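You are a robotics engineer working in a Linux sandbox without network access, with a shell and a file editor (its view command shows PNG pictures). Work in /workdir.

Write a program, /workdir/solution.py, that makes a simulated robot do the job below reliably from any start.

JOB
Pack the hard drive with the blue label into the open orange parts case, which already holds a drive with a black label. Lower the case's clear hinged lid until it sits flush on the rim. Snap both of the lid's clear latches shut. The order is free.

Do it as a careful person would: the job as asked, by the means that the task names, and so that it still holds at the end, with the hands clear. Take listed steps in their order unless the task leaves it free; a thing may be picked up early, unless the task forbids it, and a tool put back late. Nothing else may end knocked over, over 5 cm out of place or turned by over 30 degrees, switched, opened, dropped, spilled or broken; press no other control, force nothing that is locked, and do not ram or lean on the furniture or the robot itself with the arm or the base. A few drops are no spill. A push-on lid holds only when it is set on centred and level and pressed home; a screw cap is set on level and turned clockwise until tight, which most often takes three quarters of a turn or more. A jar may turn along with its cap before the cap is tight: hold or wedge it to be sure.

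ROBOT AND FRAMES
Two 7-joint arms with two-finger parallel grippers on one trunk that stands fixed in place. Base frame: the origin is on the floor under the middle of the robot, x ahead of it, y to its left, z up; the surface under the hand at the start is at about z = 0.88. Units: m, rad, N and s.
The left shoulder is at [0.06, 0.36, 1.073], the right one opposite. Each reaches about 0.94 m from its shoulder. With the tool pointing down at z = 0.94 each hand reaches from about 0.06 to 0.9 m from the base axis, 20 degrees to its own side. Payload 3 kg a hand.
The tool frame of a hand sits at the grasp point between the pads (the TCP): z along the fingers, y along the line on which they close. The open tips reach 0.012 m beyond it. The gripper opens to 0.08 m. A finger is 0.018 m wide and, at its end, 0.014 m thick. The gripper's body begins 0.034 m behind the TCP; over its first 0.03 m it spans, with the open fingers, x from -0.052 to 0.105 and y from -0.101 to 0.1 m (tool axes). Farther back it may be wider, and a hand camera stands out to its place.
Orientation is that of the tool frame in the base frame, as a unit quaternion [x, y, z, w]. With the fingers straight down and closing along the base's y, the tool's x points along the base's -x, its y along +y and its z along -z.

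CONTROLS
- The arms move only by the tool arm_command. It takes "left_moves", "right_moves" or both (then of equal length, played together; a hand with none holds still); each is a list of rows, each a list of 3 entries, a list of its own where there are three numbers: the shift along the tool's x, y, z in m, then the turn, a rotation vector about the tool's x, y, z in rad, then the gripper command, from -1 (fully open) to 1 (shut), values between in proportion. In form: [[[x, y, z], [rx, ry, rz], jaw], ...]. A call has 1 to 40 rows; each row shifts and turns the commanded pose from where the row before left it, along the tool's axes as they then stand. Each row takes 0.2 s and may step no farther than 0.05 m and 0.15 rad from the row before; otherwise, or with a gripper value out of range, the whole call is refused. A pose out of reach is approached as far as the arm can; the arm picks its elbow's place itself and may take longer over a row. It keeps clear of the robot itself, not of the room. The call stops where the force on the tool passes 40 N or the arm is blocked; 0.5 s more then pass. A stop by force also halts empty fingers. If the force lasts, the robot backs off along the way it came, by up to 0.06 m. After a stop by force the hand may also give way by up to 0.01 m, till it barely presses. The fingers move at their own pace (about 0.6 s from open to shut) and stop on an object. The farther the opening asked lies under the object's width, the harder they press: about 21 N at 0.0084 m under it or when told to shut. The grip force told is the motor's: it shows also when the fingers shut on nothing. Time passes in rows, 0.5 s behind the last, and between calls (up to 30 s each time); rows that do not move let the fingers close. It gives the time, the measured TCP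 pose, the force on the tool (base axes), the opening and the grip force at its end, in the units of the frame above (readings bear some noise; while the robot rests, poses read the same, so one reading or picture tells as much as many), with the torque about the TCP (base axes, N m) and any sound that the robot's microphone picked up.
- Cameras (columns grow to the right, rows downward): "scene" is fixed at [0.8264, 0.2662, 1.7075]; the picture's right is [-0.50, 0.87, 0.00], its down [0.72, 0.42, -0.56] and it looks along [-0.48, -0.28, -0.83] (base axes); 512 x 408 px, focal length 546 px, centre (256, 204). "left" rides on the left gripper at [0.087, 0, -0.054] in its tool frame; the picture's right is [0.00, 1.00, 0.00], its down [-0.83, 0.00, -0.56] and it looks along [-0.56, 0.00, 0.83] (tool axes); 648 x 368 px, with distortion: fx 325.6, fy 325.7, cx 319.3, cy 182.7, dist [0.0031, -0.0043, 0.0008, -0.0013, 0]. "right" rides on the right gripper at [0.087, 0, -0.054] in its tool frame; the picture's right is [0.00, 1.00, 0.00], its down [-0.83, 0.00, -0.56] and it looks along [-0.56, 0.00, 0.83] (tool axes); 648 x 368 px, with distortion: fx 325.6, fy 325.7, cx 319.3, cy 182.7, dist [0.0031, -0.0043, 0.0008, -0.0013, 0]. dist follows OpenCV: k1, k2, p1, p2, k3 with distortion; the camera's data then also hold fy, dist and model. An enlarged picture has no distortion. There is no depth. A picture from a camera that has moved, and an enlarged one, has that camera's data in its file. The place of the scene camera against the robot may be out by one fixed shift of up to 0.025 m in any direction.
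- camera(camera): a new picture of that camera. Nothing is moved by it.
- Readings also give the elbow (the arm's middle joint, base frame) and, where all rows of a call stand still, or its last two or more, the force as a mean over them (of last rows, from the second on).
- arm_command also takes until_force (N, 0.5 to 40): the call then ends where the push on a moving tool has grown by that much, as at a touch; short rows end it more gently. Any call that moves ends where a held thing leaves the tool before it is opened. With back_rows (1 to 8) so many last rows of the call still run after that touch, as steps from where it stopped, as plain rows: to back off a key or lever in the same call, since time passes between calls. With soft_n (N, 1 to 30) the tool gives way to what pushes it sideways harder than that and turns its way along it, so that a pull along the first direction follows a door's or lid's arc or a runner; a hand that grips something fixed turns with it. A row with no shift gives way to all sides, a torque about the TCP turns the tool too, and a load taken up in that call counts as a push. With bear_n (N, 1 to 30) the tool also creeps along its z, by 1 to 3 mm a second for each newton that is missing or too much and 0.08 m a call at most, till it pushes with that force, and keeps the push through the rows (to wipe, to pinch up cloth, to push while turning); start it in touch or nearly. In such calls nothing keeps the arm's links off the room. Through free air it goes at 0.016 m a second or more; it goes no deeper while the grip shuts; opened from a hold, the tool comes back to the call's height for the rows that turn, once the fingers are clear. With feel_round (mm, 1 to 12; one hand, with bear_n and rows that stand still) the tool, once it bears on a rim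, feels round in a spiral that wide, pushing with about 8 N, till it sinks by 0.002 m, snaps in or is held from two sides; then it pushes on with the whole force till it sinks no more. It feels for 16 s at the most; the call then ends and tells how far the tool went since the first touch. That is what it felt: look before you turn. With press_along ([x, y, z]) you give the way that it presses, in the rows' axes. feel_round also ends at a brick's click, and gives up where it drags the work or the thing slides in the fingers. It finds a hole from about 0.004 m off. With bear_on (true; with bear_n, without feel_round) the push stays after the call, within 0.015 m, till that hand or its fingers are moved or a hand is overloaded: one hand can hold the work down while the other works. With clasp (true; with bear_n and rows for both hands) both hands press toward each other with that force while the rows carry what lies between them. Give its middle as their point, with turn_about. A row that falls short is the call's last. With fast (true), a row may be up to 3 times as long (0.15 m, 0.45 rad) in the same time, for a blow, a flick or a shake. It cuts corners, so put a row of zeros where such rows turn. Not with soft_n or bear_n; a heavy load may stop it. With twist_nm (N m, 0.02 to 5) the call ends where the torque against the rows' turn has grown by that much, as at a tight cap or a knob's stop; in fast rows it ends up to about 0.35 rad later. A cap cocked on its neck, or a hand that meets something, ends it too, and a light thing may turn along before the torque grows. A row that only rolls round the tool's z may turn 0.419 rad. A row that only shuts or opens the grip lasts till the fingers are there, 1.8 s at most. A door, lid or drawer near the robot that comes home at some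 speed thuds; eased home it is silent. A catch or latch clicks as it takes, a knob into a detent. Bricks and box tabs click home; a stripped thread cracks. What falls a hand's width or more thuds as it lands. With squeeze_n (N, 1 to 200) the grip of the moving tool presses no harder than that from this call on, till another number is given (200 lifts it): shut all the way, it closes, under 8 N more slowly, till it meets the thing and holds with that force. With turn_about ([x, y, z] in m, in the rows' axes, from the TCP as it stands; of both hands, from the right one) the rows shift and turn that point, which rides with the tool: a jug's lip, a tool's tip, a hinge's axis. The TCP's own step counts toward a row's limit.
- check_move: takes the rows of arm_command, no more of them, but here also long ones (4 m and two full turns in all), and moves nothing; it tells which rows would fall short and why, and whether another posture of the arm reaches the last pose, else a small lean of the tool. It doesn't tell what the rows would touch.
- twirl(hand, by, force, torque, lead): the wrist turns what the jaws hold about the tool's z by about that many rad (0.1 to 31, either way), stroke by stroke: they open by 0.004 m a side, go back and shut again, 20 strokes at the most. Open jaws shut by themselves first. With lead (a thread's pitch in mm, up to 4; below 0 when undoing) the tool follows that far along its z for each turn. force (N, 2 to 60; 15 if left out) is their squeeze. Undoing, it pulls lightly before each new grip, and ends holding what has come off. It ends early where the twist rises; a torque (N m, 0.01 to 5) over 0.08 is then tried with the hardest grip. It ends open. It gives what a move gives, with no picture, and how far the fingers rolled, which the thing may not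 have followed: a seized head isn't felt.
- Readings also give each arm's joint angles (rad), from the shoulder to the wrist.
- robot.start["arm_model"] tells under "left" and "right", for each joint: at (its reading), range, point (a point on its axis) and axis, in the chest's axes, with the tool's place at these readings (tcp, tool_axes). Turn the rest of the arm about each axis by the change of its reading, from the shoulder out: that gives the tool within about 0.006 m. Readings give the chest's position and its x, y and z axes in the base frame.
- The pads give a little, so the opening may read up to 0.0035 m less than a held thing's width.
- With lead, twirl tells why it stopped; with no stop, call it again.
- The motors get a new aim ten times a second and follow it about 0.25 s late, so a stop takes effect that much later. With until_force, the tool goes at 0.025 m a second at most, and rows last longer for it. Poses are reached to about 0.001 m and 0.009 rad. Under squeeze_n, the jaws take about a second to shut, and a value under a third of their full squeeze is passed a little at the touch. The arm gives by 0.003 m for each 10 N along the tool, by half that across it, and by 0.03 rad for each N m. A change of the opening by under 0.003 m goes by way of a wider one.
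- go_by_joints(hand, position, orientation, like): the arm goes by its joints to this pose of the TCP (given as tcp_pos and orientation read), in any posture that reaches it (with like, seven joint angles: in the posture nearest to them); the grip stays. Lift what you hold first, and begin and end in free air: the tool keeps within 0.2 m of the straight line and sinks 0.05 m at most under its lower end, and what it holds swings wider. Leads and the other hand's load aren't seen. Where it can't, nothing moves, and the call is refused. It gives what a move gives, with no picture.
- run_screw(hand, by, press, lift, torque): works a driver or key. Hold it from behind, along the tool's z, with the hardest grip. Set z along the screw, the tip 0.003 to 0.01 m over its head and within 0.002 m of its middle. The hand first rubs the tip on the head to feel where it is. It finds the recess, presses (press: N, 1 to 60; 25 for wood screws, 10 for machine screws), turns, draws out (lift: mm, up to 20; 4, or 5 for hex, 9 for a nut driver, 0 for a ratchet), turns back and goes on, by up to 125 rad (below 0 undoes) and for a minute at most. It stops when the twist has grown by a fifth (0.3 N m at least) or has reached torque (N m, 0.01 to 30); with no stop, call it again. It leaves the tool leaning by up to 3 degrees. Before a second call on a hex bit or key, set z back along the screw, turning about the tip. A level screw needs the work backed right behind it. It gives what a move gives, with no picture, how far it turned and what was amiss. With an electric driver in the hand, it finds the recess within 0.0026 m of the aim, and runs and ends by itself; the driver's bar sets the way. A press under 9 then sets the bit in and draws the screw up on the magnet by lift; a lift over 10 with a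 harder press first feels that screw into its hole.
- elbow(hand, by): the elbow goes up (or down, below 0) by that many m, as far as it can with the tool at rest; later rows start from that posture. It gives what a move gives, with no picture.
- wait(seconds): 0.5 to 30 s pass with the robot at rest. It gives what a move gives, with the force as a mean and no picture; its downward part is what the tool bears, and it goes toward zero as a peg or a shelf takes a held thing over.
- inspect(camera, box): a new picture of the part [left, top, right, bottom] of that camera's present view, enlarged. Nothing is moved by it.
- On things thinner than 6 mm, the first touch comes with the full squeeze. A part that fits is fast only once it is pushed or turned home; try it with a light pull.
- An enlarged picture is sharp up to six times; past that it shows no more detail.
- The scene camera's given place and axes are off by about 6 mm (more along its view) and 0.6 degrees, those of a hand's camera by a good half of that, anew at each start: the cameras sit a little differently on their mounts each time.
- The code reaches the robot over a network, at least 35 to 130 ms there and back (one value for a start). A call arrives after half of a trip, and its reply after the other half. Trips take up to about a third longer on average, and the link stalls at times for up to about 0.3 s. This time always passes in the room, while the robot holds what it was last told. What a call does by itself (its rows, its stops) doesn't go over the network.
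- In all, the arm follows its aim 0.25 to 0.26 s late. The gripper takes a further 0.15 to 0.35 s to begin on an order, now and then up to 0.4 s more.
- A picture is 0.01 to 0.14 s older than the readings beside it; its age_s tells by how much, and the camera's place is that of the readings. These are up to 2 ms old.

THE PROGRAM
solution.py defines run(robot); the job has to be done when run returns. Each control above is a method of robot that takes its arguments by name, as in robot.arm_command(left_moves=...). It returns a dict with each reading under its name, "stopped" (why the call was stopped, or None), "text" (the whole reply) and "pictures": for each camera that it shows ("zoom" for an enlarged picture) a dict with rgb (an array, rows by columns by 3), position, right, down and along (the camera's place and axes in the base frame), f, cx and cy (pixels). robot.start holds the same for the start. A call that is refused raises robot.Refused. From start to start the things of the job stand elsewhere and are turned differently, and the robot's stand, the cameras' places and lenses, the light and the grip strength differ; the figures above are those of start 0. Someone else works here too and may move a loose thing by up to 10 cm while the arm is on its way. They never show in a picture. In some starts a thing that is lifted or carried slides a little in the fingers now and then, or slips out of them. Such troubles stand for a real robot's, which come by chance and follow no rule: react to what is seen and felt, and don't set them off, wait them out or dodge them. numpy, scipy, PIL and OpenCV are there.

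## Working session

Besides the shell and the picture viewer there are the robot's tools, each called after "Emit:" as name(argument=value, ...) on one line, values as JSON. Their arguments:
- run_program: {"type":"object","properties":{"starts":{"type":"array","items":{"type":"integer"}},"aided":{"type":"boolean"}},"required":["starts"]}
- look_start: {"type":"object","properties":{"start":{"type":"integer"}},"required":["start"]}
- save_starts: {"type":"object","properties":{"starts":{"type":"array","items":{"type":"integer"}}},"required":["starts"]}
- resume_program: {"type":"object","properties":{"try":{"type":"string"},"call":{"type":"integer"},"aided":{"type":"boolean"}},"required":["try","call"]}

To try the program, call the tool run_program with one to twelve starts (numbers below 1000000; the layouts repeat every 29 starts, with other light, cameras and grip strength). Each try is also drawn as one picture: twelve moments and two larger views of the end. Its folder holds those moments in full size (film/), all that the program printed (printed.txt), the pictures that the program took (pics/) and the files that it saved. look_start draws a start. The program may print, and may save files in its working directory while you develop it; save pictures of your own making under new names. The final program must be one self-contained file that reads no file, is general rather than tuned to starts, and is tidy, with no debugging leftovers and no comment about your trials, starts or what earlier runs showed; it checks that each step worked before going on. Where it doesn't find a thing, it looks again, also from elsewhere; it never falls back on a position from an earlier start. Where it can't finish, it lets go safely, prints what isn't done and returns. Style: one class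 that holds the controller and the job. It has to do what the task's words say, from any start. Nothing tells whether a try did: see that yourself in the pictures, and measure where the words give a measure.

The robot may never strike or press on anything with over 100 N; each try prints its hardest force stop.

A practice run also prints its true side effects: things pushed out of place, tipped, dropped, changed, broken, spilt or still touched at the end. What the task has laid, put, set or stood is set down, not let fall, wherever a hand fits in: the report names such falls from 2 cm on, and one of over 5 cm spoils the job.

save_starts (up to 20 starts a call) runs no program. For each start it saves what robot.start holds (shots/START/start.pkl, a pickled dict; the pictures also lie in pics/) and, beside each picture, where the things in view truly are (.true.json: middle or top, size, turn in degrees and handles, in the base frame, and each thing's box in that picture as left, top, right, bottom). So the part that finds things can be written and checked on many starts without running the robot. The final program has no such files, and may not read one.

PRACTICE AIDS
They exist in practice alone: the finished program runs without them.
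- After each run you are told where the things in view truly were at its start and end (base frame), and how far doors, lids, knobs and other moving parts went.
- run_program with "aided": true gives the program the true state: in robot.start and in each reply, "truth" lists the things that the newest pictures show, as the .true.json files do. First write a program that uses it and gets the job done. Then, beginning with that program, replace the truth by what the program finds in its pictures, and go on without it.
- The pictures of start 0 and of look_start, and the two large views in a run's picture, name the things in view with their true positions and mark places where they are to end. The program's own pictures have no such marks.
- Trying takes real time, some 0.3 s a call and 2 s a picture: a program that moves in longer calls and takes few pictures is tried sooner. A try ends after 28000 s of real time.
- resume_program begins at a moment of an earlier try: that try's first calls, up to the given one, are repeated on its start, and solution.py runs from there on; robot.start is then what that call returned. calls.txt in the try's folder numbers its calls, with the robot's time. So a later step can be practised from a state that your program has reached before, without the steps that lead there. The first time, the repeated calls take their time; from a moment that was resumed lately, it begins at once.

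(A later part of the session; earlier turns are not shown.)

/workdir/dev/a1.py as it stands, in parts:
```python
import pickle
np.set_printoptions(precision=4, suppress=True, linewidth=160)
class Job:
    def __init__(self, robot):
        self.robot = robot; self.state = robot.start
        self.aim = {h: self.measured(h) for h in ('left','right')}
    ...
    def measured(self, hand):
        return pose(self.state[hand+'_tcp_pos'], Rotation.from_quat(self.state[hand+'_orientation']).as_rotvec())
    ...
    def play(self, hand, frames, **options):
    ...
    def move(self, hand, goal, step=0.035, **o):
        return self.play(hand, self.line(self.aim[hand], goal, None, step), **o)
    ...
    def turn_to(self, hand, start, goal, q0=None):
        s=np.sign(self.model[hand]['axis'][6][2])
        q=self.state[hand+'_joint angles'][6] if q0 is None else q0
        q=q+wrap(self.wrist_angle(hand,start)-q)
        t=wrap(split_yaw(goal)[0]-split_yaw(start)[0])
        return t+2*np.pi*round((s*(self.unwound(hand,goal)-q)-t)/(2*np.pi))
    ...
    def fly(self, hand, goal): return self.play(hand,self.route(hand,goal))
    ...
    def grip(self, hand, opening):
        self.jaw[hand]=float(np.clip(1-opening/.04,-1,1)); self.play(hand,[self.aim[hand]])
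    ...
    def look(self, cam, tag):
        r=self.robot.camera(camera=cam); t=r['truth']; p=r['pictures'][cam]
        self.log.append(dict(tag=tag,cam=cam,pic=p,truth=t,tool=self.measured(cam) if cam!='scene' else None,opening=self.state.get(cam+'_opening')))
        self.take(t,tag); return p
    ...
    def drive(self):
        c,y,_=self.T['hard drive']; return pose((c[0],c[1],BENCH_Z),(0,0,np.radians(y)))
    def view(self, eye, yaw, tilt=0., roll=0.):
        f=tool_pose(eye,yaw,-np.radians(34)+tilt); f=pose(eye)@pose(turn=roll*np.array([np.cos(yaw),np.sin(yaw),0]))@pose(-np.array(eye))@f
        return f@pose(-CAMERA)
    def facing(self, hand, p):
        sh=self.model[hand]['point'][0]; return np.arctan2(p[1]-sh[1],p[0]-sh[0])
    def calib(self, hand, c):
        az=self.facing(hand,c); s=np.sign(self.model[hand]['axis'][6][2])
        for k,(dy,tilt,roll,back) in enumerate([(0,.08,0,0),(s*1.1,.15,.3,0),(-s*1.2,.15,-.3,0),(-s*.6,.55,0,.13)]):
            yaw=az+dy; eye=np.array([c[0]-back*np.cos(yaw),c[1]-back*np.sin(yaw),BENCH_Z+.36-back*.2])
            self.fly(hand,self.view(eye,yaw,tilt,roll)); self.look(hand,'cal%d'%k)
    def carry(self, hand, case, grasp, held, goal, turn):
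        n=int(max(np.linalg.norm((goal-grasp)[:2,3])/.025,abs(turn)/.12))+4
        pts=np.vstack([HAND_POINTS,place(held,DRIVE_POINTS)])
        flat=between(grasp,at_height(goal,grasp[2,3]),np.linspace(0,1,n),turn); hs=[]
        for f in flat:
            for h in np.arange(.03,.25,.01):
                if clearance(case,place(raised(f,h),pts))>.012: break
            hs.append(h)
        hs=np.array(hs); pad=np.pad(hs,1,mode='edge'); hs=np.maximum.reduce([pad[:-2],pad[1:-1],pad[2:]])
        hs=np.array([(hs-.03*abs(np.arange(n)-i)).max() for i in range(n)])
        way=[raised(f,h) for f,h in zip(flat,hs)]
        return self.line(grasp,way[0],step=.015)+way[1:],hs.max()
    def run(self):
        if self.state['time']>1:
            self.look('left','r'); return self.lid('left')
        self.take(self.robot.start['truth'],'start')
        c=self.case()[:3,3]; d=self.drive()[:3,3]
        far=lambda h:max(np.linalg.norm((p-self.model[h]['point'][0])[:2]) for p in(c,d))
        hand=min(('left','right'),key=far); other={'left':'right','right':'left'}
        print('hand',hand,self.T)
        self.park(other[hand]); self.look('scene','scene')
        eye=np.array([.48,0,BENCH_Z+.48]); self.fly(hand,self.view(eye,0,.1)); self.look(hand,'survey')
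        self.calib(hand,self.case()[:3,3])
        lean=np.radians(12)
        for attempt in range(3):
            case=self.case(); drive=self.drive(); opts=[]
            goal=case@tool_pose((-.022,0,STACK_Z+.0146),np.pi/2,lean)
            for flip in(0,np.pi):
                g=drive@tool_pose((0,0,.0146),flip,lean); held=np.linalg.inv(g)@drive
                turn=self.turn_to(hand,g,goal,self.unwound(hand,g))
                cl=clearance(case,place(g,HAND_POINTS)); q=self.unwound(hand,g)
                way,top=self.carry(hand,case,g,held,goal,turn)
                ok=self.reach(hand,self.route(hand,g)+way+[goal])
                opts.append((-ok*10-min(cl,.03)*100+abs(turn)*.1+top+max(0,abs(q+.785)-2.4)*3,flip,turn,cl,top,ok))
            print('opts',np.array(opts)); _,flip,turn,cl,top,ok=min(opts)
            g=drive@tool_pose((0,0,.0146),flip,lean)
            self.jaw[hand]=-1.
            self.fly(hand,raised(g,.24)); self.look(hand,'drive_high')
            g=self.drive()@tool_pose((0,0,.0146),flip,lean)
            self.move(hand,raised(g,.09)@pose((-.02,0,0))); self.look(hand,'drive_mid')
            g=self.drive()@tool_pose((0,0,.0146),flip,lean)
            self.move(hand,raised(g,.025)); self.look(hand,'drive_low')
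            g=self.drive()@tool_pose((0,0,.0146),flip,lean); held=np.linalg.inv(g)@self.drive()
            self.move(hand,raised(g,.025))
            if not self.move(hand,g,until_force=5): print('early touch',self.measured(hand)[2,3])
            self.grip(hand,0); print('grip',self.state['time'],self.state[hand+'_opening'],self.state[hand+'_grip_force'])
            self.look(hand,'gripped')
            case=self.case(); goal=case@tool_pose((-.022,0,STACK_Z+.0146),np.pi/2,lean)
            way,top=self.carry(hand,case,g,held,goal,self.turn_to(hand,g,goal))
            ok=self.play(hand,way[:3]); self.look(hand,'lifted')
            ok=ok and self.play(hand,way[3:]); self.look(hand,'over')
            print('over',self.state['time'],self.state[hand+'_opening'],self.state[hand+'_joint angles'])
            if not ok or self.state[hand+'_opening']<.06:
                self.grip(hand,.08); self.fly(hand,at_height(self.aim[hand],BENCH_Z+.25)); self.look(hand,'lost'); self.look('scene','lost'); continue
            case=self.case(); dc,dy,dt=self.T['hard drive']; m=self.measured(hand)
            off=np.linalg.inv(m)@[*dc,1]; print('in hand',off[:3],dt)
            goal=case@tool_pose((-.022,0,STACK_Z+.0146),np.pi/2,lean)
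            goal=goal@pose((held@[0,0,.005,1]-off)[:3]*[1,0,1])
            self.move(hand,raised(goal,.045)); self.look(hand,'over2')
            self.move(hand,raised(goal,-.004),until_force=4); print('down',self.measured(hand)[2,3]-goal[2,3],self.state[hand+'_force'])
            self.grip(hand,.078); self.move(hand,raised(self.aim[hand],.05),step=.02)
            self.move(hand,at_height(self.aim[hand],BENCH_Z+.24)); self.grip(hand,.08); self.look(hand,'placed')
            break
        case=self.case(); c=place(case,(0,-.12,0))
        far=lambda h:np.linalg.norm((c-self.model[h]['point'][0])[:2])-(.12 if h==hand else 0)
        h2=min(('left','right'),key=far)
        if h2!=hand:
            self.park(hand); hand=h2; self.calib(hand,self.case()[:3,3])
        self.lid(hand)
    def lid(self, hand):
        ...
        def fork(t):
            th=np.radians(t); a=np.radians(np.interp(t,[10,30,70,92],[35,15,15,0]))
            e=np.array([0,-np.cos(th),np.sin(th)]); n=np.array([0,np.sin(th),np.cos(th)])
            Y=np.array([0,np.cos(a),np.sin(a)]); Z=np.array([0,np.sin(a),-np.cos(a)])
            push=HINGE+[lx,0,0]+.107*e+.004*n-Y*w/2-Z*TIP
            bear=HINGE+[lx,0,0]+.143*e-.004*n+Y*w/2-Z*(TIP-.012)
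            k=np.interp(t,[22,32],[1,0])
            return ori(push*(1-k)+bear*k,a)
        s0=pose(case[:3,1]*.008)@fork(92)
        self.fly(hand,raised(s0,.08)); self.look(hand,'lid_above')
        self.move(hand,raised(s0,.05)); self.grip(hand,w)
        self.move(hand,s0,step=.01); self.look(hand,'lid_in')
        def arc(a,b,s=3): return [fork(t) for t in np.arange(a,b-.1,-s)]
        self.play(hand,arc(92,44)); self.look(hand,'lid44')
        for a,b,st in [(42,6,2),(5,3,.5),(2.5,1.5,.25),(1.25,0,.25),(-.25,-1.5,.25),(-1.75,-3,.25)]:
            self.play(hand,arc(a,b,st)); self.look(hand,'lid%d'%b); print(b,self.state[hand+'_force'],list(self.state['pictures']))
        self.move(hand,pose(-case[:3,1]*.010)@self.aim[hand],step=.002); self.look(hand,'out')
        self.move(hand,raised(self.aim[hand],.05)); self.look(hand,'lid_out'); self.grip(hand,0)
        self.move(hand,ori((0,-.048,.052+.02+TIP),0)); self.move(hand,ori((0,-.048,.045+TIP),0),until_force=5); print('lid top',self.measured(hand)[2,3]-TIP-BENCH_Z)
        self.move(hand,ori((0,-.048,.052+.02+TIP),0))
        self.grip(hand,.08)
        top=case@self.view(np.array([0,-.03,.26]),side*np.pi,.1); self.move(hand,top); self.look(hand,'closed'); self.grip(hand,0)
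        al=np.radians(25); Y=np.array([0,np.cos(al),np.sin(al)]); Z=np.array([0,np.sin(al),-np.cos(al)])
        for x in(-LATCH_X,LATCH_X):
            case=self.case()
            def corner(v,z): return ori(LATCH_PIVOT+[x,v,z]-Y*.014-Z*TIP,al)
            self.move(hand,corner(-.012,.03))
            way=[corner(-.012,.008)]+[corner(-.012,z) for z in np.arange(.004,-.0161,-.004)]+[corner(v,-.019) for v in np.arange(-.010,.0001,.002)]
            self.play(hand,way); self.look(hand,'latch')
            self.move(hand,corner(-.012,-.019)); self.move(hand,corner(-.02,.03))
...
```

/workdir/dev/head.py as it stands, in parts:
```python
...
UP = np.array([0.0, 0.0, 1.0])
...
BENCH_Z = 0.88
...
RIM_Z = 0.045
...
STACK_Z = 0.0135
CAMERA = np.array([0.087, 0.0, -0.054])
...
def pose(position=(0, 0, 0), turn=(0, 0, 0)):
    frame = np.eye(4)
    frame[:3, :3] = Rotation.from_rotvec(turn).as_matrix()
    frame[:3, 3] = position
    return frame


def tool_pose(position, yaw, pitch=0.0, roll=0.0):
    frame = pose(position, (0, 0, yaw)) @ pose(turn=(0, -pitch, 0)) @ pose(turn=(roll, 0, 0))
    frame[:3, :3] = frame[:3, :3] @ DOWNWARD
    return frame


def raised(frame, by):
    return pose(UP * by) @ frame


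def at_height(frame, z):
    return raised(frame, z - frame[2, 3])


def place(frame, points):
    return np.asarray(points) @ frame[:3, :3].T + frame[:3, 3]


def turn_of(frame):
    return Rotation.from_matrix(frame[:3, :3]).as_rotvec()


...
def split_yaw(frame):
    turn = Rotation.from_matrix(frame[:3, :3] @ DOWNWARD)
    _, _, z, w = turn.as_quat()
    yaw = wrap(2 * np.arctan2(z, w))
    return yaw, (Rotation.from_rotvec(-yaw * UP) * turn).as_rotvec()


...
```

Emit:
resume_program(try="013_start0", call=55, aided=true)

```text
start 0: the program ran to its end; ended at 126 s after 46 calls; force stops 0; side effects: none; picture: runs/016_start0/film.png
truly, at the start (base frame, m): hard drive middle [0.442, -0.004, 0.885], turned 4.0 degrees; orange parts case top [0.586, 0.138, 0.883], turned -84.0 degrees; parts case lid middle [0.647, 0.144, 0.988], turned to 92.0 degrees (shut 0.0, open 92.0); left case latch middle [0.642, 0.204, 1.064], turned to 80.0 degrees (shut 0.0, open 80.0); right case latch middle [0.655, 0.083, 1.064], turned to 80.0 degrees (shut 0.0, open 80.0); hard drive middle [0.582, 0.174, 0.889], turned -84.0 degrees; parts case middle [0.584, 0.138, 0.903], turned -84.0 degrees; precision screwdriver middle [0.53, 0.521, 0.891], turned -93.0 degrees; board fragment middle [0.7, 0.25, 0.884], turned -90.0 degrees; precision screwdriver middle [0.531, 0.547, 0.891], turned -93.0 degrees; disk eraser switch middle [0.807, 0.206, 0.974], turned to -22.0 degrees (shut -22.0, open 22.0); screwdriver tray middle [0.532, 0.559, 0.9], turned -93.0 degrees; precision screwdriver middle [0.533, 0.573, 0.891], turned -93.0 degrees; monitor socket middle [0.77, 0.285, 0.886], turned -23.0 degrees; plastic offcut middle [0.627, 0.601,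 0.922], turned -145.0 degrees; board fragment middle [0.667, 0.557, 0.896], turned 131.0 degrees
truly, at the end (base frame, m): parts case lid middle [0.612, 0.125, 0.932], turned to -0.0 degrees (shut 0.0, open 92.0); left case latch middle [0.533, 0.18, 0.929], turned to 75.6 degrees (shut 0.0, open 80.0); right case latch middle [0.54, 0.058, 0.93], turned to 79.7 degrees (shut 0.0, open 80.0); parts case middle [0.61, 0.124, 0.903], turned -87.0 degrees; flex offcut middle [0.689, 0.03, 0.888], turned 44.0 degrees; steel bracket middle [0.745, 0.039, 0.884], turned 111.0 degrees; board fragment middle [0.7, 0.25, 0.884], turned -90.0 degrees; lithium cell middle [0.685, -0.18, 0.889], turned -90.0 degrees; disk eraser drawer middle [0.861, 0.14, 0.909], slid to 0.0 (shut 0.0, open 0.125); test button middle [0.801, -0.116, 0.909], slid to -0.0 (shut 0.0, open 0.003); lithium cell middle [0.719, -0.18, 0.889], turned -90.0 degrees; lithium cell middle [0.753, -0.18, 0.889], turned -90.0 degrees; cell tester middle [0.87, -0.07, 0.912], turned -90.0 degrees; disk eraser middle [0.93, 0.14, 0.945], turned -90.0 degrees
truly, parts that move: parts case lid turns from 0 (shut) to 92 (open) degrees: 92 at the start, -0 to 92 on the way, -0 at the end; left case latch turns from 0 (shut) to 80 (open) degrees: 80 at the start, 75.6 to 80 on the way, 75.6 at the end; right case latch turns from 0 (shut) to 80 (open) degrees: 80 at the start, 79.7 to 80 on the way, 79.7 at the end; disk eraser switch turns from -22 (shut) to 22 (open) degrees: -22 at the start, -22 to -22 on the way, -22 at the end; erase button slides from 0 (shut) to 3 (open) mm: -0 at the start, -0 to -0 on the way, -0 at the end; disk eraser drawer slides from 0 (shut) to 125 (open) mm: 0 at the start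, 0 to 0 on the way, 0 at the end; test button slides from 0 (shut) to 3 (open) mm: -0 at the start, -0 to -0 on the way, -0 at the end; cell tester spring contact slides from 0 (shut) to 11 (open) mm: -0 at the start, -0 to -0 on the way, -0 at the end
  T lid44 parts case lid 92.0 -> 43.6
  T lid6 orange parts case ([0.586, 0.138, 0.883], -84.0, None) -> ([0.588, 0.138, 0.883], -84.0, None)
  T lid6 parts case lid 43.6 -> 5.6
6 [-0.2, -1.2, -0.9] []
  T lid3 parts case lid 5.6 -> 2.6
3 [-0.4, 0.2, -0.4] []
  T lid1 parts case lid 2.6 -> 1.1
1.5 [-0.7, 0.5, -0.6] []
  T lid0 parts case lid 1.1 -> -0.0
0 [0.6, 0.1, 0.0] []
-1.5 [0.5, -1.6, -0.8] []
  off [ 0.0013  0.0012 -0.0027] [-0.0035  0.0015 -0.0017]
-3 [-1.3, 0.9, 6.3] []
  off [ 0.001   0.002  -0.0019] [-0.0048  0.     -0.0021]
  T out orange parts case ([0.588, 0.138, 0.883], -84.0, None) -> ([0.583, 0.139, 0.883], -82.0, None)
  T lid_out orange parts case ([0.583, 0.139, 0.883], -82.0, None) -> ([0.584, 0.139, 0.883], -82.0, None)
  T lid_out parts case lid -0.0 -> 13.3
  heard thud
  X 99.3 ['stopped in row 4 (left hand): the held thing left the tool; the commanded pose is now the measured one']
  off [-0.0012 -0.0016 -0.0016] [-0.0101  0.0037  0.0015]
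lid top 0.046599999999999975
  off [-0.0006 -0.0022 -0.0004] [-0.0101  0.0037  0.0085]
  off [-0.0002 -0.0034 -0.0016] [-0.0141  0.001  -0.0025]
  T closed parts case lid 13.3 -> -0.0
  T closed left case latch 80.0 -> 75.6
  off [-0.0001 -0.0035 -0.0017] [-0.0128  0.0024 -0.0021]
  off [-0.0003 -0.0011 -0.0016] [-0.0104 -0.0108  0.0037]
  off [-0.0008 -0.0013 -0.0014] [-0.0065 -0.0039  0.0068]
  off [-0.0007 -0.0015 -0.0022] [-0.0079 -0.002   0.0043]
  off [-0.0004 -0.0017 -0.0026] [-0.0065 -0.0039  0.0068]
  off [-0.0001 -0.0019 -0.0024] [-0.0081 -0.0051  0.005 ]
  off [-0.0009 -0.0026 -0.0019] [-0.0068 -0.0036  0.0053]
  off [-0.001  -0.0025 -0.0022] [-0.0065 -0.0039  0.0068]
  off [ 0.0004 -0.005  -0.002 ] [-0.0113 -0.0016 -0.0017]
end 125.8 {'hard drive': ([0.611, 0.145, 0.898], 3.0, 0), 'orange parts case': ([0.584, 0.139, 0.883], -82.0, None), 'parts case lid': -0.0, 'left case latch': 75.6, 'right case latch': 79.7, 'black': ([0.61, 0.161, 0.889], -86.0, 0)}
```

```bash
cd /workdir; cp dev/a1.py dev/a2.py; python3 - <<'E'
s=open('dev/a2.py').read()
s=s.replace("import pickle\n","import pickle\n_f=open('log.txt','w')\ndef print(*a): _f.write(' '.join(map(str,a))+'\\n'); _f.flush()\n")
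a=s.index("        for a,b,st in [(42,6,2)"); b=s.index("        self.move(hand,raised(self.aim[hand],.05)); self.look(hand,'lid_out')")
s=s[:a]+"""        self.play(hand,arc(42,6,2)+arc(5,3,.5)); self.look(hand,'lid3')
        self.play(hand,arc(2.75,-3,.25),until_force=4); print('lid end',self.state['stopped'],(np.linalg.inv(fork(0))@self.measured(hand))[:3,3])
        self.move(hand,pose(-case[:3,1]*.025+UP*.012)@self.aim[hand],step=.004); self.look(hand,'out')
"""+s[b:]
a=s.index("    def calib(self"); b=s.index("    def carry(self")
s=s[:a]+"""    def gaze(self, target, yaw, tilt, dist, roll=0.):
        f=tool_pose((0,0,0),yaw,tilt-np.radians(34),roll); along=f[:3,:3]@[-.56,0,.83]; down=f[:3,:3]@[-.83,0,-.56]
        f[:3,3]=target-dist*(along-.08*down); return f@pose(-CAMERA)
    def calib(self, hand, c):
        az=self.facing(hand,c); s=np.sign(self.model[hand]['axis'][6][2]); c=c+UP*RIM_Z
        for k,(dy,tilt,roll,dist) in enumerate([(0,.15,0,.32),(s*1.2,.35,0,.32),(0,.6,0,.33),(-s*1.2,.35,0,.32),(-s*2.5,.45,0,.33)]):
            self.fly(hand,self.gaze(c,az+dy,tilt,dist,roll)); self.look(hand,'cal%d'%k)
    def settle(self, hand, goal):
        for k in range(2):
            e=goal@np.linalg.inv(self.measured(hand)); d=np.linalg.inv(goal)@self.measured(hand); print('  settle',d[:3,3],turn_of(d))
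            if k==0: self.play(hand,[e@self.aim[hand]])
        return self.aim[hand]@np.linalg.inv(goal)
    def inhand(self,hand,tag):
        self.look(hand,tag); dc,dy,dt=self.T['hard drive']; m=self.measured(hand)
        off=np.linalg.inv(m)@[*dc,1]; print('in hand',tag,self.state['time'],off[:3],'tilt',dt,'z',round(dc[2]-.885,3),'open',self.state[hand+'_opening'],self.state[hand+'_grip_force']); return off
"""+s[b:]
s=s.replace("""        if self.state['time']>1:
            self.look('left','r'); return self.lid('left')
""","")
a=s.index("            self.fly(hand,raised(g,.24)); self.look(hand,'drive_high')"); b=s.index("            if not ok or self.state[hand+'_opening']<.06:")
s=s[:a]+"""            c=self.drive()[:3,3]; yaw=split_yaw(g)[0]
            self.fly(hand,self.gaze(c,yaw,.3,.33)); self.look(hand,'drive_high')
            moved=np.linalg.norm(self.drive()[:3,3]-c)>.002
            if not moved:
                self.move(hand,self.gaze(c,yaw,.45,.2)); self.look(hand,'drive_mid'); moved=np.linalg.norm(self.drive()[:3,3]-c)>.002
            if not moved:
                self.move(hand,raised(g,.03)); self.look(hand,'drive_low'); moved=np.linalg.norm(self.drive()[:3,3]-c)>.002
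            if not moved:
                trim=self.settle(hand,raised(g,.03))
                if not self.move(hand,trim@g,until_force=5): print('early touch',self.measured(hand)[2,3])
                self.look(hand,'drive_at'); moved=np.linalg.norm(self.drive()[:3,3]-c)>.002
            if moved:
                print('MOVED',self.state['time'],self.drive()[:3,3]-c)
                self.fly(hand,at_height(self.aim[hand],BENCH_Z+.25)); self.fly(hand,self.gaze(c,yaw,.3,.36)); self.look(hand,'again'); continue
            held=np.linalg.inv(g)@self.drive()
            self.grip(hand,0); self.inhand(hand,'gripped')
            case=self.case(); goal=case@tool_pose((-.022,0,STACK_Z+.0146),np.pi/2,lean)
            way,top=self.carry(hand,case,g,held,goal,self.turn_to(hand,g,goal))
            for i in range(0,len(way),5):
                ok=self.play(hand,way[i:i+5]); self.inhand(hand,'carry')
                if not ok: break
            print('over',self.state['time'],self.state[hand+'_opening'],self.state[hand+'_joint angles'])
"""+s[b:]
s=s.replace("for attempt in range(3)","for attempt in range(6)")
a=s.index("            case=self.case(); dc,dy,dt=self.T['hard drive']; m=self.measured(hand)"); b=s.index("            self.grip(hand,.078)")
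s=s[:a]+"""            for h in (.055,.04):
                off=self.inhand(hand,'over'); case=self.case()
                goal=case@tool_pose((-.022,0,STACK_Z+.0146),np.pi/2,lean)
                goal=goal@pose((held@[0,0,.005,1]-off)[:3]*[1,0,1])
                self.move(hand,raised(goal,h))
            trim=self.settle(hand,raised(goal,.04)); self.inhand(hand,'over2')
            self.move(hand,trim@raised(goal,-.004),until_force=4); print('down',self.measured(hand)[2,3]-goal[2,3],self.state[hand+'_force']); self.inhand(hand,'down')
"""+s[b:]
s=s.replace("self.grip(hand,.08); self.look(hand,'placed')","self.grip(hand,.08); self.fly(hand,self.gaze(place(case,(0,0,RIM_Z)),split_yaw(goal)[0],.3,.32)); self.look(hand,'placed')")
s=s.replace("top=case@self.view(np.array([0,-.03,.26]),side*np.pi,.1)","top=case@self.gaze(np.array([0,-.01,.05]),side*np.pi,.3,.30)")
open('dev/a2.py','w').write(s)
E
cat dev/head.py dev/a2.py > solution.py; python3 -c "import ast;ast.parse(open('solution.py').read())"; python3 dev/world.py | cut -c1-150 | head -29
```

```text
0 [0.59 0.14] -84 d [ 0.442 -0.004] dist 0.20 [(0.16, 'board fragme'), (0.24, 'monitor sock')] [(0.36, 'board fragme'), (0.44, 'monitor sock')] [0.814
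1 [0.5  0.17] -55 d [ 0.486 -0.337] dist 0.51 [(0.27, 'flex offcut'), (0.3, 'precision sc')] [(0.23, 'lithium cell'), (0.26, 'lithium cell')] [0.814, 
2 [0.51 0.19] 47 d [ 0.479 -0.239] dist 0.43 [(0.21, 'flex offcut'), (0.24, 'steel bracke')] [(0.17, 'lithium cell'), (0.2, 'lithium cell')] 
3 [0.46 0.3 ] 81 d [ 0.399 -0.083] dist 0.39 [(0.22, 'precision sc'), (0.26, 'screwdriver ')] [(0.61, 'precision sc'), (0.65, 'screwdriver ')] 
4 [0.51 0.07] 74 d [ 0.565 -0.225] dist 0.30 [(0.2, 'flex offcut'), (0.35, 'lithium cell')] [(0.12, 'lithium cell'), (0.15, 'lithium cell')] 
5 [0.49 0.16] 66 d [ 0.455 -0.247] dist 0.41 [(0.41, 'precision sc'), (0.44, 'precision sc')] [(0.82, 'precision sc'), (0.85, 'precision sc')] 
6 [0.48 0.04] -173 d [ 0.43  -0.231] dist 0.27 [(0.27, 'board fragme'), (0.27, 'lithium cell')] [(0.21, 'lithium cell'), (0.24, 'lithium cell')] [0.76
7 [0.4  0.17] 130 d [ 0.366 -0.214] dist 0.38 [(0.35, 'precision sc'), (0.42, 'board fragme')] [(0.74, 'precision sc'), (0.78, 'choke coil')] [0.714, 
8 [0.53 0.14] 136 d [ 0.679 -0.058] dist 0.25 [(0.2, 'flex offcut'), (0.36, 'lithium cell')] [(0.09, 'flex offcut'), (0.12, 'lithium cell')] 
9 [ 0.46 -0.1 ] -169 d [ 0.503 -0.386] dist 0.29 [(0.22, 'flex offcut'), (0.34, 'choke coil')] [(0.15, 'choke coil'), (0.15, 'flex offcut')] 
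10 [0.47 0.07] -79 d [ 0.55  -0.361] dist 0.44 [(0.24, 'flex offcut'), (0.26, 'board fragme')] [(0.16, 'router board'), (0.19, 'lithium cell')] [0.814
11 [0.54 0.11] 2 d [ 0.556 -0.213] dist 0.32 [(0.16, 'flex offcut'), (0.35, 'lithium cell')] [(0.08, 'lithium cell'), (0.11, 'lithium cell')] 
12 [0.48 0.17] 126 d [ 0.457 -0.174] dist 0.35 [(0.22, 'flex offcut'), (0.26, 'steel bracke')] [(0.18, 'lithium cell'), (0.21, 'lithium cell')] 
13 [0.5  0.03] 149 d [ 0.518 -0.398] dist 0.43 [(0.29, 'lithium cell'), (0.31, 'lithium cell')] [(0.17, 'flex offcut'), (0.18, 'choke coil')] 
14 [0.43 0.16] 54 d [ 0.431 -0.066] dist 0.23 [(0.18, 'flex offcut'), (0.33, 'lithium cell')] [(0.17, 'lithium cell'), (0.22, 'flex offcut')] 
15 [0.56 0.26] -94 d [ 0.456 -0.17 ] dist 0.44 [(0.27, 'precision sc')] [(0.69, 'precision sc')] 
16 [ 0.42 -0.12] 13 d [ 0.364 -0.36 ] dist 0.24 [(0.2, 'flex offcut'), (0.25, 'steel bracke')] [(0.41, 'flex offcut'), (0.45, 'steel bracke')] [0.714,
17 [ 0.49 -0.05] -83 d [ 0.504 -0.385] dist 0.34 [(0.17, 'flex offcut'), (0.2, 'lithium cell')] [(0.15, 'choke coil'), (0.15, 'flex offcut')] [0.764, 
18 [0.51 0.3 ] -115 d [ 0.462 -0.252] dist 0.55 [(0.28, 'flex offcut'), (0.46, 'lithium cell')] [(0.25, 'lithium cell'), (0.4, 'flex offcut')] 
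19 [0.49 0.03] 127 d [ 0.505 -0.21 ] dist 0.24 [(0.26, 'lithium cell'), (0.27, 'board fragme')] [(0.13, 'lithium cell'), (0.18, 'router board')] [0.76
20 [0.48 0.22] -54 d [ 0.403 -0.072] dist 0.30 [(0.24, 'flex offcut'), (0.28, 'steel bracke')] [(0.26, 'flex offcut'), (0.31, 'steel bracke')] [0.764,
21 [0.48 0.14] 71 d [ 0.611 -0.328] dist 0.49 [(0.22, 'flex offcut'), (0.34, 'lithium cell')] [(0.21, 'lithium cell'), (0.23, 'lithium cell')] 
22 [0.5  0.08] 6 d [ 0.499 -0.07 ] dist 0.15 [(0.33, 'lithium cell'), (0.34, 'lithium cell')] [(0.18, 'lithium cell'), (0.2, 'lithium cell')] 
23 [0.47 0.05] -101 d [ 0.492 -0.216] dist 0.26 [(0.31, 'board fragme'), (0.32, 'lithium cell')] [(0.2, 'lithium cell'), (0.23, 'lithium cell')] [0.81
24 [0.47 0.08] -96 d [ 0.46  -0.122] dist 0.20 [(0.12, 'flex offcut'), (0.17, 'steel bracke')] [(0.14, 'lithium cell'), (0.17, 'lithium cell')] 
25 [0.4  0.22] -91 d [ 0.474 -0.116] dist 0.34 [(0.28, 'flex offcut'), (0.33, 'steel bracke')] [(0.16, 'lithium cell'), (0.2, 'lithium cell')] 
26 [0.48 0.24] 60 d [ 0.531 -0.015] dist 0.26 [(0.24, 'precision sc'), (0.27, 'precision sc')] [(0.49, 'precision sc'), (0.51, 'precision sc')] 
27 [ 0.44 -0.02] 25 d [ 0.392 -0.3  ] dist 0.28 [(0.26, 'lithium cell'), (0.27, 'board fragme')] [(0.21, 'lithium cell'), (0.24, 'lithium cell')] [0.7
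28 [0.46 0.25] -99 d [ 0.531 -0.088] dist 0.34 [(0.27, 'precision sc'), (0.28, 'flex offcut')] [(0.16, 'flex offcut'), (0.61, 'precision sc')] 
```

Emit:
run_program(starts=[1,2,3,4], aided=true)

```text
start 1: the program crashed; ended at 25 s after 23 calls; force stops 0; side effects: none; picture: runs/017_start1/film.png
truly, at the start (base frame, m): hard drive middle [0.486, -0.337, 0.885], turned -179.0 degrees; orange parts case top [0.499, 0.173, 0.883], turned -55.0 degrees; parts case lid middle [0.55, 0.208, 0.988], turned to 92.0 degrees (shut 0.0, open 92.0); left case latch middle [0.516, 0.258, 1.064], turned to 80.0 degrees (shut 0.0, open 80.0); right case latch middle [0.586, 0.158, 1.064], turned to 80.0 degrees (shut 0.0, open 80.0); erase button middle [0.811, 0.026, 0.977], slid to -0.0 (shut 0.0, open 0.003); flex offcut middle [0.689, -0.02, 0.888], turned 44.0 degrees; lithium cell middle [0.685, -0.23, 0.889], turned -90.0 degrees; test button middle [0.801, -0.166, 0.909], slid to -0.0 (shut 0.0, open 0.003); lithium cell middle [0.719, -0.23, 0.889], turned -90.0 degrees; steel bracket middle [0.745, -0.011, 0.884], turned 111.0 degrees; lithium cell middle [0.753, -0.23, 0.889], turned -90.0 degrees; cell tester spring contact middle [0.88, -0.087, 0.944], slid to -0.0 (shut 0.0, open 0.011); disk eraser switch middle [0.807, 0.156, 0.974], turned to -22.0 degrees (shut -22.0, open 22.0); cell tester middle [0.87, -0.12, 0.912], turned -90.0 degrees; precision screwdriver middle [0.53, 0.471, 0.891], turned -93.0 degrees
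truly, at the end (base frame, m): hard drive middle [0.486, -0.337, 0.885], turned -179.0 degrees; orange parts case top [0.499, 0.173, 0.883], turned -55.0 degrees; parts case lid middle [0.55, 0.208, 0.988], turned to 92.0 degrees (shut 0.0, open 92.0); left case latch middle [0.516, 0.258, 1.064], turned to 80.0 degrees (shut 0.0, open 80.0); right case latch middle [0.586, 0.158, 1.064], turned to 80.0 degrees (shut 0.0, open 80.0); antenna lead middle [0.443, 0.614, 0.87]; antenna lead middle [0.463, 0.608, 0.868]; laptop lid middle [0.432, 0.793, 0.912], turned to -0.0 degrees (shut 0.0, open 120.0); screwdriver tray middle [0.532, 0.509, 0.9], turned -93.0 degrees; laptop middle [0.434, 0.793, 0.894], turned -86.0 degrees; precision screwdriver middle [0.533, 0.523, 0.891], turned -93.0 degrees; precision screwdriver middle [0.531, 0.497, 0.891], turned -93.0 degrees; precision screwdriver middle [0.53, 0.471, 0.891], turned -93.0 degrees; plastic offcut middle [0.627, 0.551, 0.922], turned -145.0 degrees
truly, parts that move: parts case lid turns from 0 (shut) to 92 (open) degrees: 92 at the start, 92 to 92 on the way, 92 at the end; left case latch turns from 0 (shut) to 80 (open) degrees: 80 at the start, 80 to 80 on the way, 80 at the end; right case latch turns from 0 (shut) to 80 (open) degrees: 80 at the start, 80 to 80 on the way, 80 at the end; erase button slides from 0 (shut) to 3 (open) mm: -0 at the start, -0 to -0 on the way, -0 at the end; test button slides from 0 (shut) to 3 (open) mm: -0 at the start, -0 to -0 on the way, -0 at the end; cell tester spring contact slides from 0 (shut) to 11 (open) mm: -0 at the start, -0 to -0 on the way, -0 at the end; disk eraser switch turns from -22 (shut) to 22 (open) degrees: -22 at the start, -22 to -22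 on the way, -22 at the end; laptop lid turns from 0 (shut) to 120 (open) degrees: -0 at the start, -0 to -0 on the way, -0 at the end
Traceback (most recent call last):
  File "solution.py", line 316, in run
    try: j.run()
         ~~~~~^^
  File "solution.py", line 244, in run
    trim=self.settle(hand,raised(g,.03))
  File "solution.py", line 196, in settle
    if k==0: self.play(hand,[e@self.aim[hand]])
             ~~~~~~~~~^^^^^^^^^^^^^^^^^^^^^^^^^
  File "solution.py", line 118, in play
    self.state = self.robot.arm_command(**{hand+'_moves': self.rows(hand, part)}, **options)
                 ~~~~~~~~~~~~~~~~~~~~~~^^^^^^^^^^^^^^^^^^^^^^^^^^^^^^^^^^^^^^^^^^^^^^^^^^^^^
Refused: row 1 steps farther than a row can; nothing moved

start 2: the program crashed; ended at 27 s after 23 calls; force stops 0; side effects: none; picture: runs/017_start2/film.png
truly, at the start (base frame, m): hard drive middle [0.479, -0.239, 0.885], turned 43.0 degrees; orange parts case top [0.51, 0.193, 0.883], turned 47.0 degrees; parts case lid middle [0.465, 0.235, 0.988], turned to 92.0 degrees (shut 0.0, open 92.0); left case latch middle [0.423, 0.192, 1.064], turned to 80.0 degrees (shut 0.0, open 80.0); right case latch middle [0.506, 0.281, 1.064], turned to 80.0 degrees (shut 0.0, open 80.0); flex offcut middle [0.639, 0.03, 0.888], turned 44.0 degrees; precision screwdriver middle [0.48, 0.521, 0.891], turned -93.0 degrees; erase button middle [0.761, 0.076, 0.977], slid to -0.0 (shut 0.0, open 0.003); lithium cell middle [0.635, -0.18, 0.889], turned -90.0 degrees; hard drive middle [0.486, 0.167, 0.889], turned 47.0 degrees; precision screwdriver middle [0.481, 0.547, 0.891], turned -93.0 degrees; screwdriver tray middle [0.482, 0.559, 0.9], turned -93.0 degrees; parts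 case middle [0.512, 0.191, 0.903], turned 47.0 degrees; precision screwdriver middle [0.483, 0.573, 0.891], turned -93.0 degrees; lithium cell middle [0.669, -0.18, 0.889], turned -90.0 degrees; steel bracket middle [0.695, 0.039, 0.884], turned 111.0 degrees
truly, at the end (base frame, m): hard drive middle [0.479, -0.239, 0.885], turned 43.0 degrees; orange parts case top [0.51, 0.193, 0.883], turned 47.0 degrees; parts case lid middle [0.465, 0.235, 0.988], turned to 92.0 degrees (shut 0.0, open 92.0); left case latch middle [0.423, 0.192, 1.064], turned to 80.0 degrees (shut 0.0, open 80.0); right case latch middle [0.506, 0.281, 1.064], turned to 80.0 degrees (shut 0.0, open 80.0); antenna lead middle [0.393, 0.664, 0.87]; antenna lead middle [0.413, 0.658, 0.868]; screwdriver tray middle [0.482, 0.559, 0.9], turned -93.0 degrees; precision screwdriver middle [0.481, 0.547, 0.891], turned -93.0 degrees; precision screwdriver middle [0.48, 0.521, 0.891], turned -93.0 degrees; precision screwdriver middle [0.483, 0.573, 0.891], turned -93.0 degrees; laptop lid middle [0.381, 0.843, 0.912], turned to -0.0 degrees (shut 0.0, open 120.0); laptop middle [0.384, 0.843, 0.894], turned -86.0 degrees; plastic offcut middle [0.577, 0.601, 0.922], turned -145.0 degrees; board fragment middle [0.617, 0.557, 0.896], turned 131.0 degrees
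truly, parts that move: parts case lid turns from 0 (shut) to 92 (open) degrees: 92 at the start, 92 to 92 on the way, 92 at the end; left case latch turns from 0 (shut) to 80 (open) degrees: 80 at the start, 80 to 80 on the way, 80 at the end; right case latch turns from 0 (shut) to 80 (open) degrees: 80 at the start, 80 to 80 on the way, 80 at the end; erase button slides from 0 (shut) to 3 (open) mm: -0 at the start, -0 to -0 on the way, -0 at the end; laptop lid turns from 0 (shut) to 120 (open) degrees: -0 at the start, -0 to -0 on the way, -0 at the end
Traceback (most recent call last):
  File "solution.py", line 316, in run
    try: j.run()
         ~~~~~^^
  File "solution.py", line 244, in run
    trim=self.settle(hand,raised(g,.03))
  File "solution.py", line 196, in settle
    if k==0: self.play(hand,[e@self.aim[hand]])
             ~~~~~~~~~^^^^^^^^^^^^^^^^^^^^^^^^^
  File "solution.py", line 118, in play
    self.state = self.robot.arm_command(**{hand+'_moves': self.rows(hand, part)}, **options)
                 ~~~~~~~~~~~~~~~~~~~~~~^^^^^^^^^^^^^^^^^^^^^^^^^^^^^^^^^^^^^^^^^^^^^^^^^^^^^
Refused: row 1 steps farther than a row can; nothing moved

start 3: the program ran to its end; ended at 103 s after 85 calls; force stops 0; side effects: none; picture: runs/017_start3/film.png
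truly, at the start (base frame, m): hard drive middle [0.399, -0.083, 0.885], turned -97.0 degrees; orange parts case top [0.456, 0.303, 0.883], turned 80.0 degrees; parts case lid middle [0.395, 0.313, 0.988], turned to 92.0 degrees (shut 0.0, open 92.0); left case latch middle [0.384, 0.254, 1.064], turned to 80.0 degrees (shut 0.0, open 80.0); right case latch middle [0.405, 0.375, 1.064], turned to 80.0 degrees (shut 0.0, open 80.0); screwdriver tray middle [0.482, 0.559, 0.9], turned -93.0 degrees; precision screwdriver middle [0.48, 0.521, 0.891], turned -93.0 degrees
truly, at the end (base frame, m): parts case lid middle [0.453, 0.303, 0.932], turned to -0.0 degrees (shut 0.0, open 92.0); left case latch middle [0.504, 0.233, 0.917], turned to -0.0 degrees (shut 0.0, open 80.0); right case latch middle [0.525, 0.354, 0.917], turned to -0.0 degrees (shut 0.0, open 80.0); parts case middle [0.455, 0.303, 0.903], turned 80.0 degrees; board fragment middle [0.65, 0.25, 0.884], turned -90.0 degrees; monitor socket middle [0.72, 0.285, 0.886], turned -23.0 degrees; screwdriver tray middle [0.482, 0.559, 0.9], turned -93.0 degrees; flex offcut middle [0.639, 0.03, 0.888], turned 44.0 degrees; steel bracket middle [0.695, 0.039, 0.884], turned 111.0 degrees; disk eraser drawer middle [0.811, 0.14, 0.909], slid to 0.0 (shut 0.0, open 0.125)
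truly, parts that move: parts case lid turns from 0 (shut) to 92 (open) degrees: 92 at the start, -0 to 92 on the way, -0 at the end; left case latch turns from 0 (shut) to 80 (open) degrees: 80 at the start, -0 to 80 on the way, -0 at the end; right case latch turns from 0 (shut) to 80 (open) degrees: 80 at the start, -0 to 80 on the way, -0 at the end; erase button slides from 0 (shut) to 3 (open) mm: -0 at the start, -0 to -0 on the way, -0 at the end; disk eraser switch turns from -22 (shut) to 22 (open) degrees: -22 at the start, -22 to -22 on the way, -22 at the end; test button slides from 0 (shut) to 3 (open) mm: -0 at the start, -0 to -0 on the way, -0 at the end; cell tester spring contact slides from 0 (shut) to 11 (open) mm: -0 at the start, -0 to -0 on the way, -0 at the end; disk eraser drawer slides from 0 (shut) to 125 (open) mm: 0 at the start, 0 to 0 on the way, 0 at the end

start 4: the program crashed; ended at 27 s after 23 calls; force stops 0; side effects: none; picture: runs/017_start4/film.png
truly, at the start (base frame, m): hard drive middle [0.565, -0.225, 0.885], turned 96.0 degrees; orange parts case top [0.51, 0.069, 0.883], turned 74.0 degrees; parts case lid middle [0.451, 0.085, 0.988], turned to 92.0 degrees (shut 0.0, open 92.0); left case latch middle [0.433, 0.028, 1.064], turned to 80.0 degrees (shut 0.0, open 80.0); right case latch middle [0.466, 0.145, 1.064], turned to 80.0 degrees (shut 0.0, open 80.0); hard drive middle [0.5, 0.034, 0.889], turned 74.0 degrees; parts case middle [0.512, 0.068, 0.903], turned 74.0 degrees; lithium cell middle [0.685, -0.23, 0.889], turned -90.0 degrees; flex offcut middle [0.689, -0.02, 0.888], turned 44.0 degrees; erase button middle [0.811, 0.026, 0.977], slid to -0.0 (shut 0.0, open 0.003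); lithium cell middle [0.719, -0.23, 0.889], turned -90.0 degrees; plastic offcut middle [0.627, 0.551, 0.922], turned -145.0 degrees; precision screwdriver middle [0.53, 0.471, 0.891], turned -93.0 degrees; precision screwdriver middle [0.531, 0.497, 0.891], turned -93.0 degrees; board fragment middle [0.667, 0.507, 0.896], turned 131.0 degrees; screwdriver tray middle [0.532, 0.509, 0.9], turned -93.0 degrees
truly, at the end (base frame, m): hard drive middle [0.565, -0.225, 0.885], turned 96.0 degrees; parts case lid middle [0.451, 0.085, 0.988], turned to 92.0 degrees (shut 0.0, open 92.0); left case latch middle [0.433, 0.028, 1.064], turned to 80.0 degrees (shut 0.0, open 80.0); right case latch middle [0.466, 0.145, 1.064], turned to 80.0 degrees (shut 0.0, open 80.0); antenna lead middle [0.463, 0.608, 0.868]; laptop lid middle [0.432, 0.793, 0.912], turned to -0.0 degrees (shut 0.0, open 120.0); hard drive middle [0.5, 0.034, 0.889], turned 74.0 degrees; screwdriver tray middle [0.532, 0.509, 0.9], turned -93.0 degrees; laptop middle [0.434, 0.793, 0.894], turned -86.0 degrees; precision screwdriver middle [0.533, 0.523, 0.891], turned -93.0 degrees; precision screwdriver middle [0.531, 0.497, 0.891], turned -93.0 degrees; lithium cell middle [0.685, -0.23, 0.889], turned -90.0 degrees; precision screwdriver middle [0.53, 0.471, 0.891], turned -93.0 degrees; parts case middle [0.512, 0.068, 0.903], turned 74.0 degrees; lithium cell middle [0.719, -0.23, 0.889], turned -90.0 degrees; plastic offcut middle [0.627, 0.551, 0.922], turned -145.0 degrees
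truly, parts that move: parts case lid turns from 0 (shut) to 92 (open) degrees: 92 at the start, 92 to 92 on the way, 92 at the end; left case latch turns from 0 (shut) to 80 (open) degrees: 80 at the start, 80 to 80 on the way, 80 at the end; right case latch turns from 0 (shut) to 80 (open) degrees: 80 at the start, 80 to 80 on the way, 80 at the end; erase button slides from 0 (shut) to 3 (open) mm: -0 at the start, -0 to -0 on the way, -0 at the end; laptop lid turns from 0 (shut) to 120 (open) degrees: -0 at the start, -0 to -0 on the way, -0 at the end
Traceback (most recent call last):
  File "solution.py", line 316, in run
    try: j.run()
         ~~~~~^^
  File "solution.py", line 244, in run
    trim=self.settle(hand,raised(g,.03))
  File "solution.py", line 196, in settle
    if k==0: self.play(hand,[e@self.aim[hand]])
             ~~~~~~~~~^^^^^^^^^^^^^^^^^^^^^^^^^
  File "solution.py", line 118, in play
    self.state = self.robot.arm_command(**{hand+'_moves': self.rows(hand, part)}, **options)
                 ~~~~~~~~~~~~~~~~~~~~~~^^^^^^^^^^^^^^^^^^^^^^^^^^^^^^^^^^^^^^^^^^^^^^^^^^^^^
Refused: row 1 steps farther than a row can; nothing moved
```

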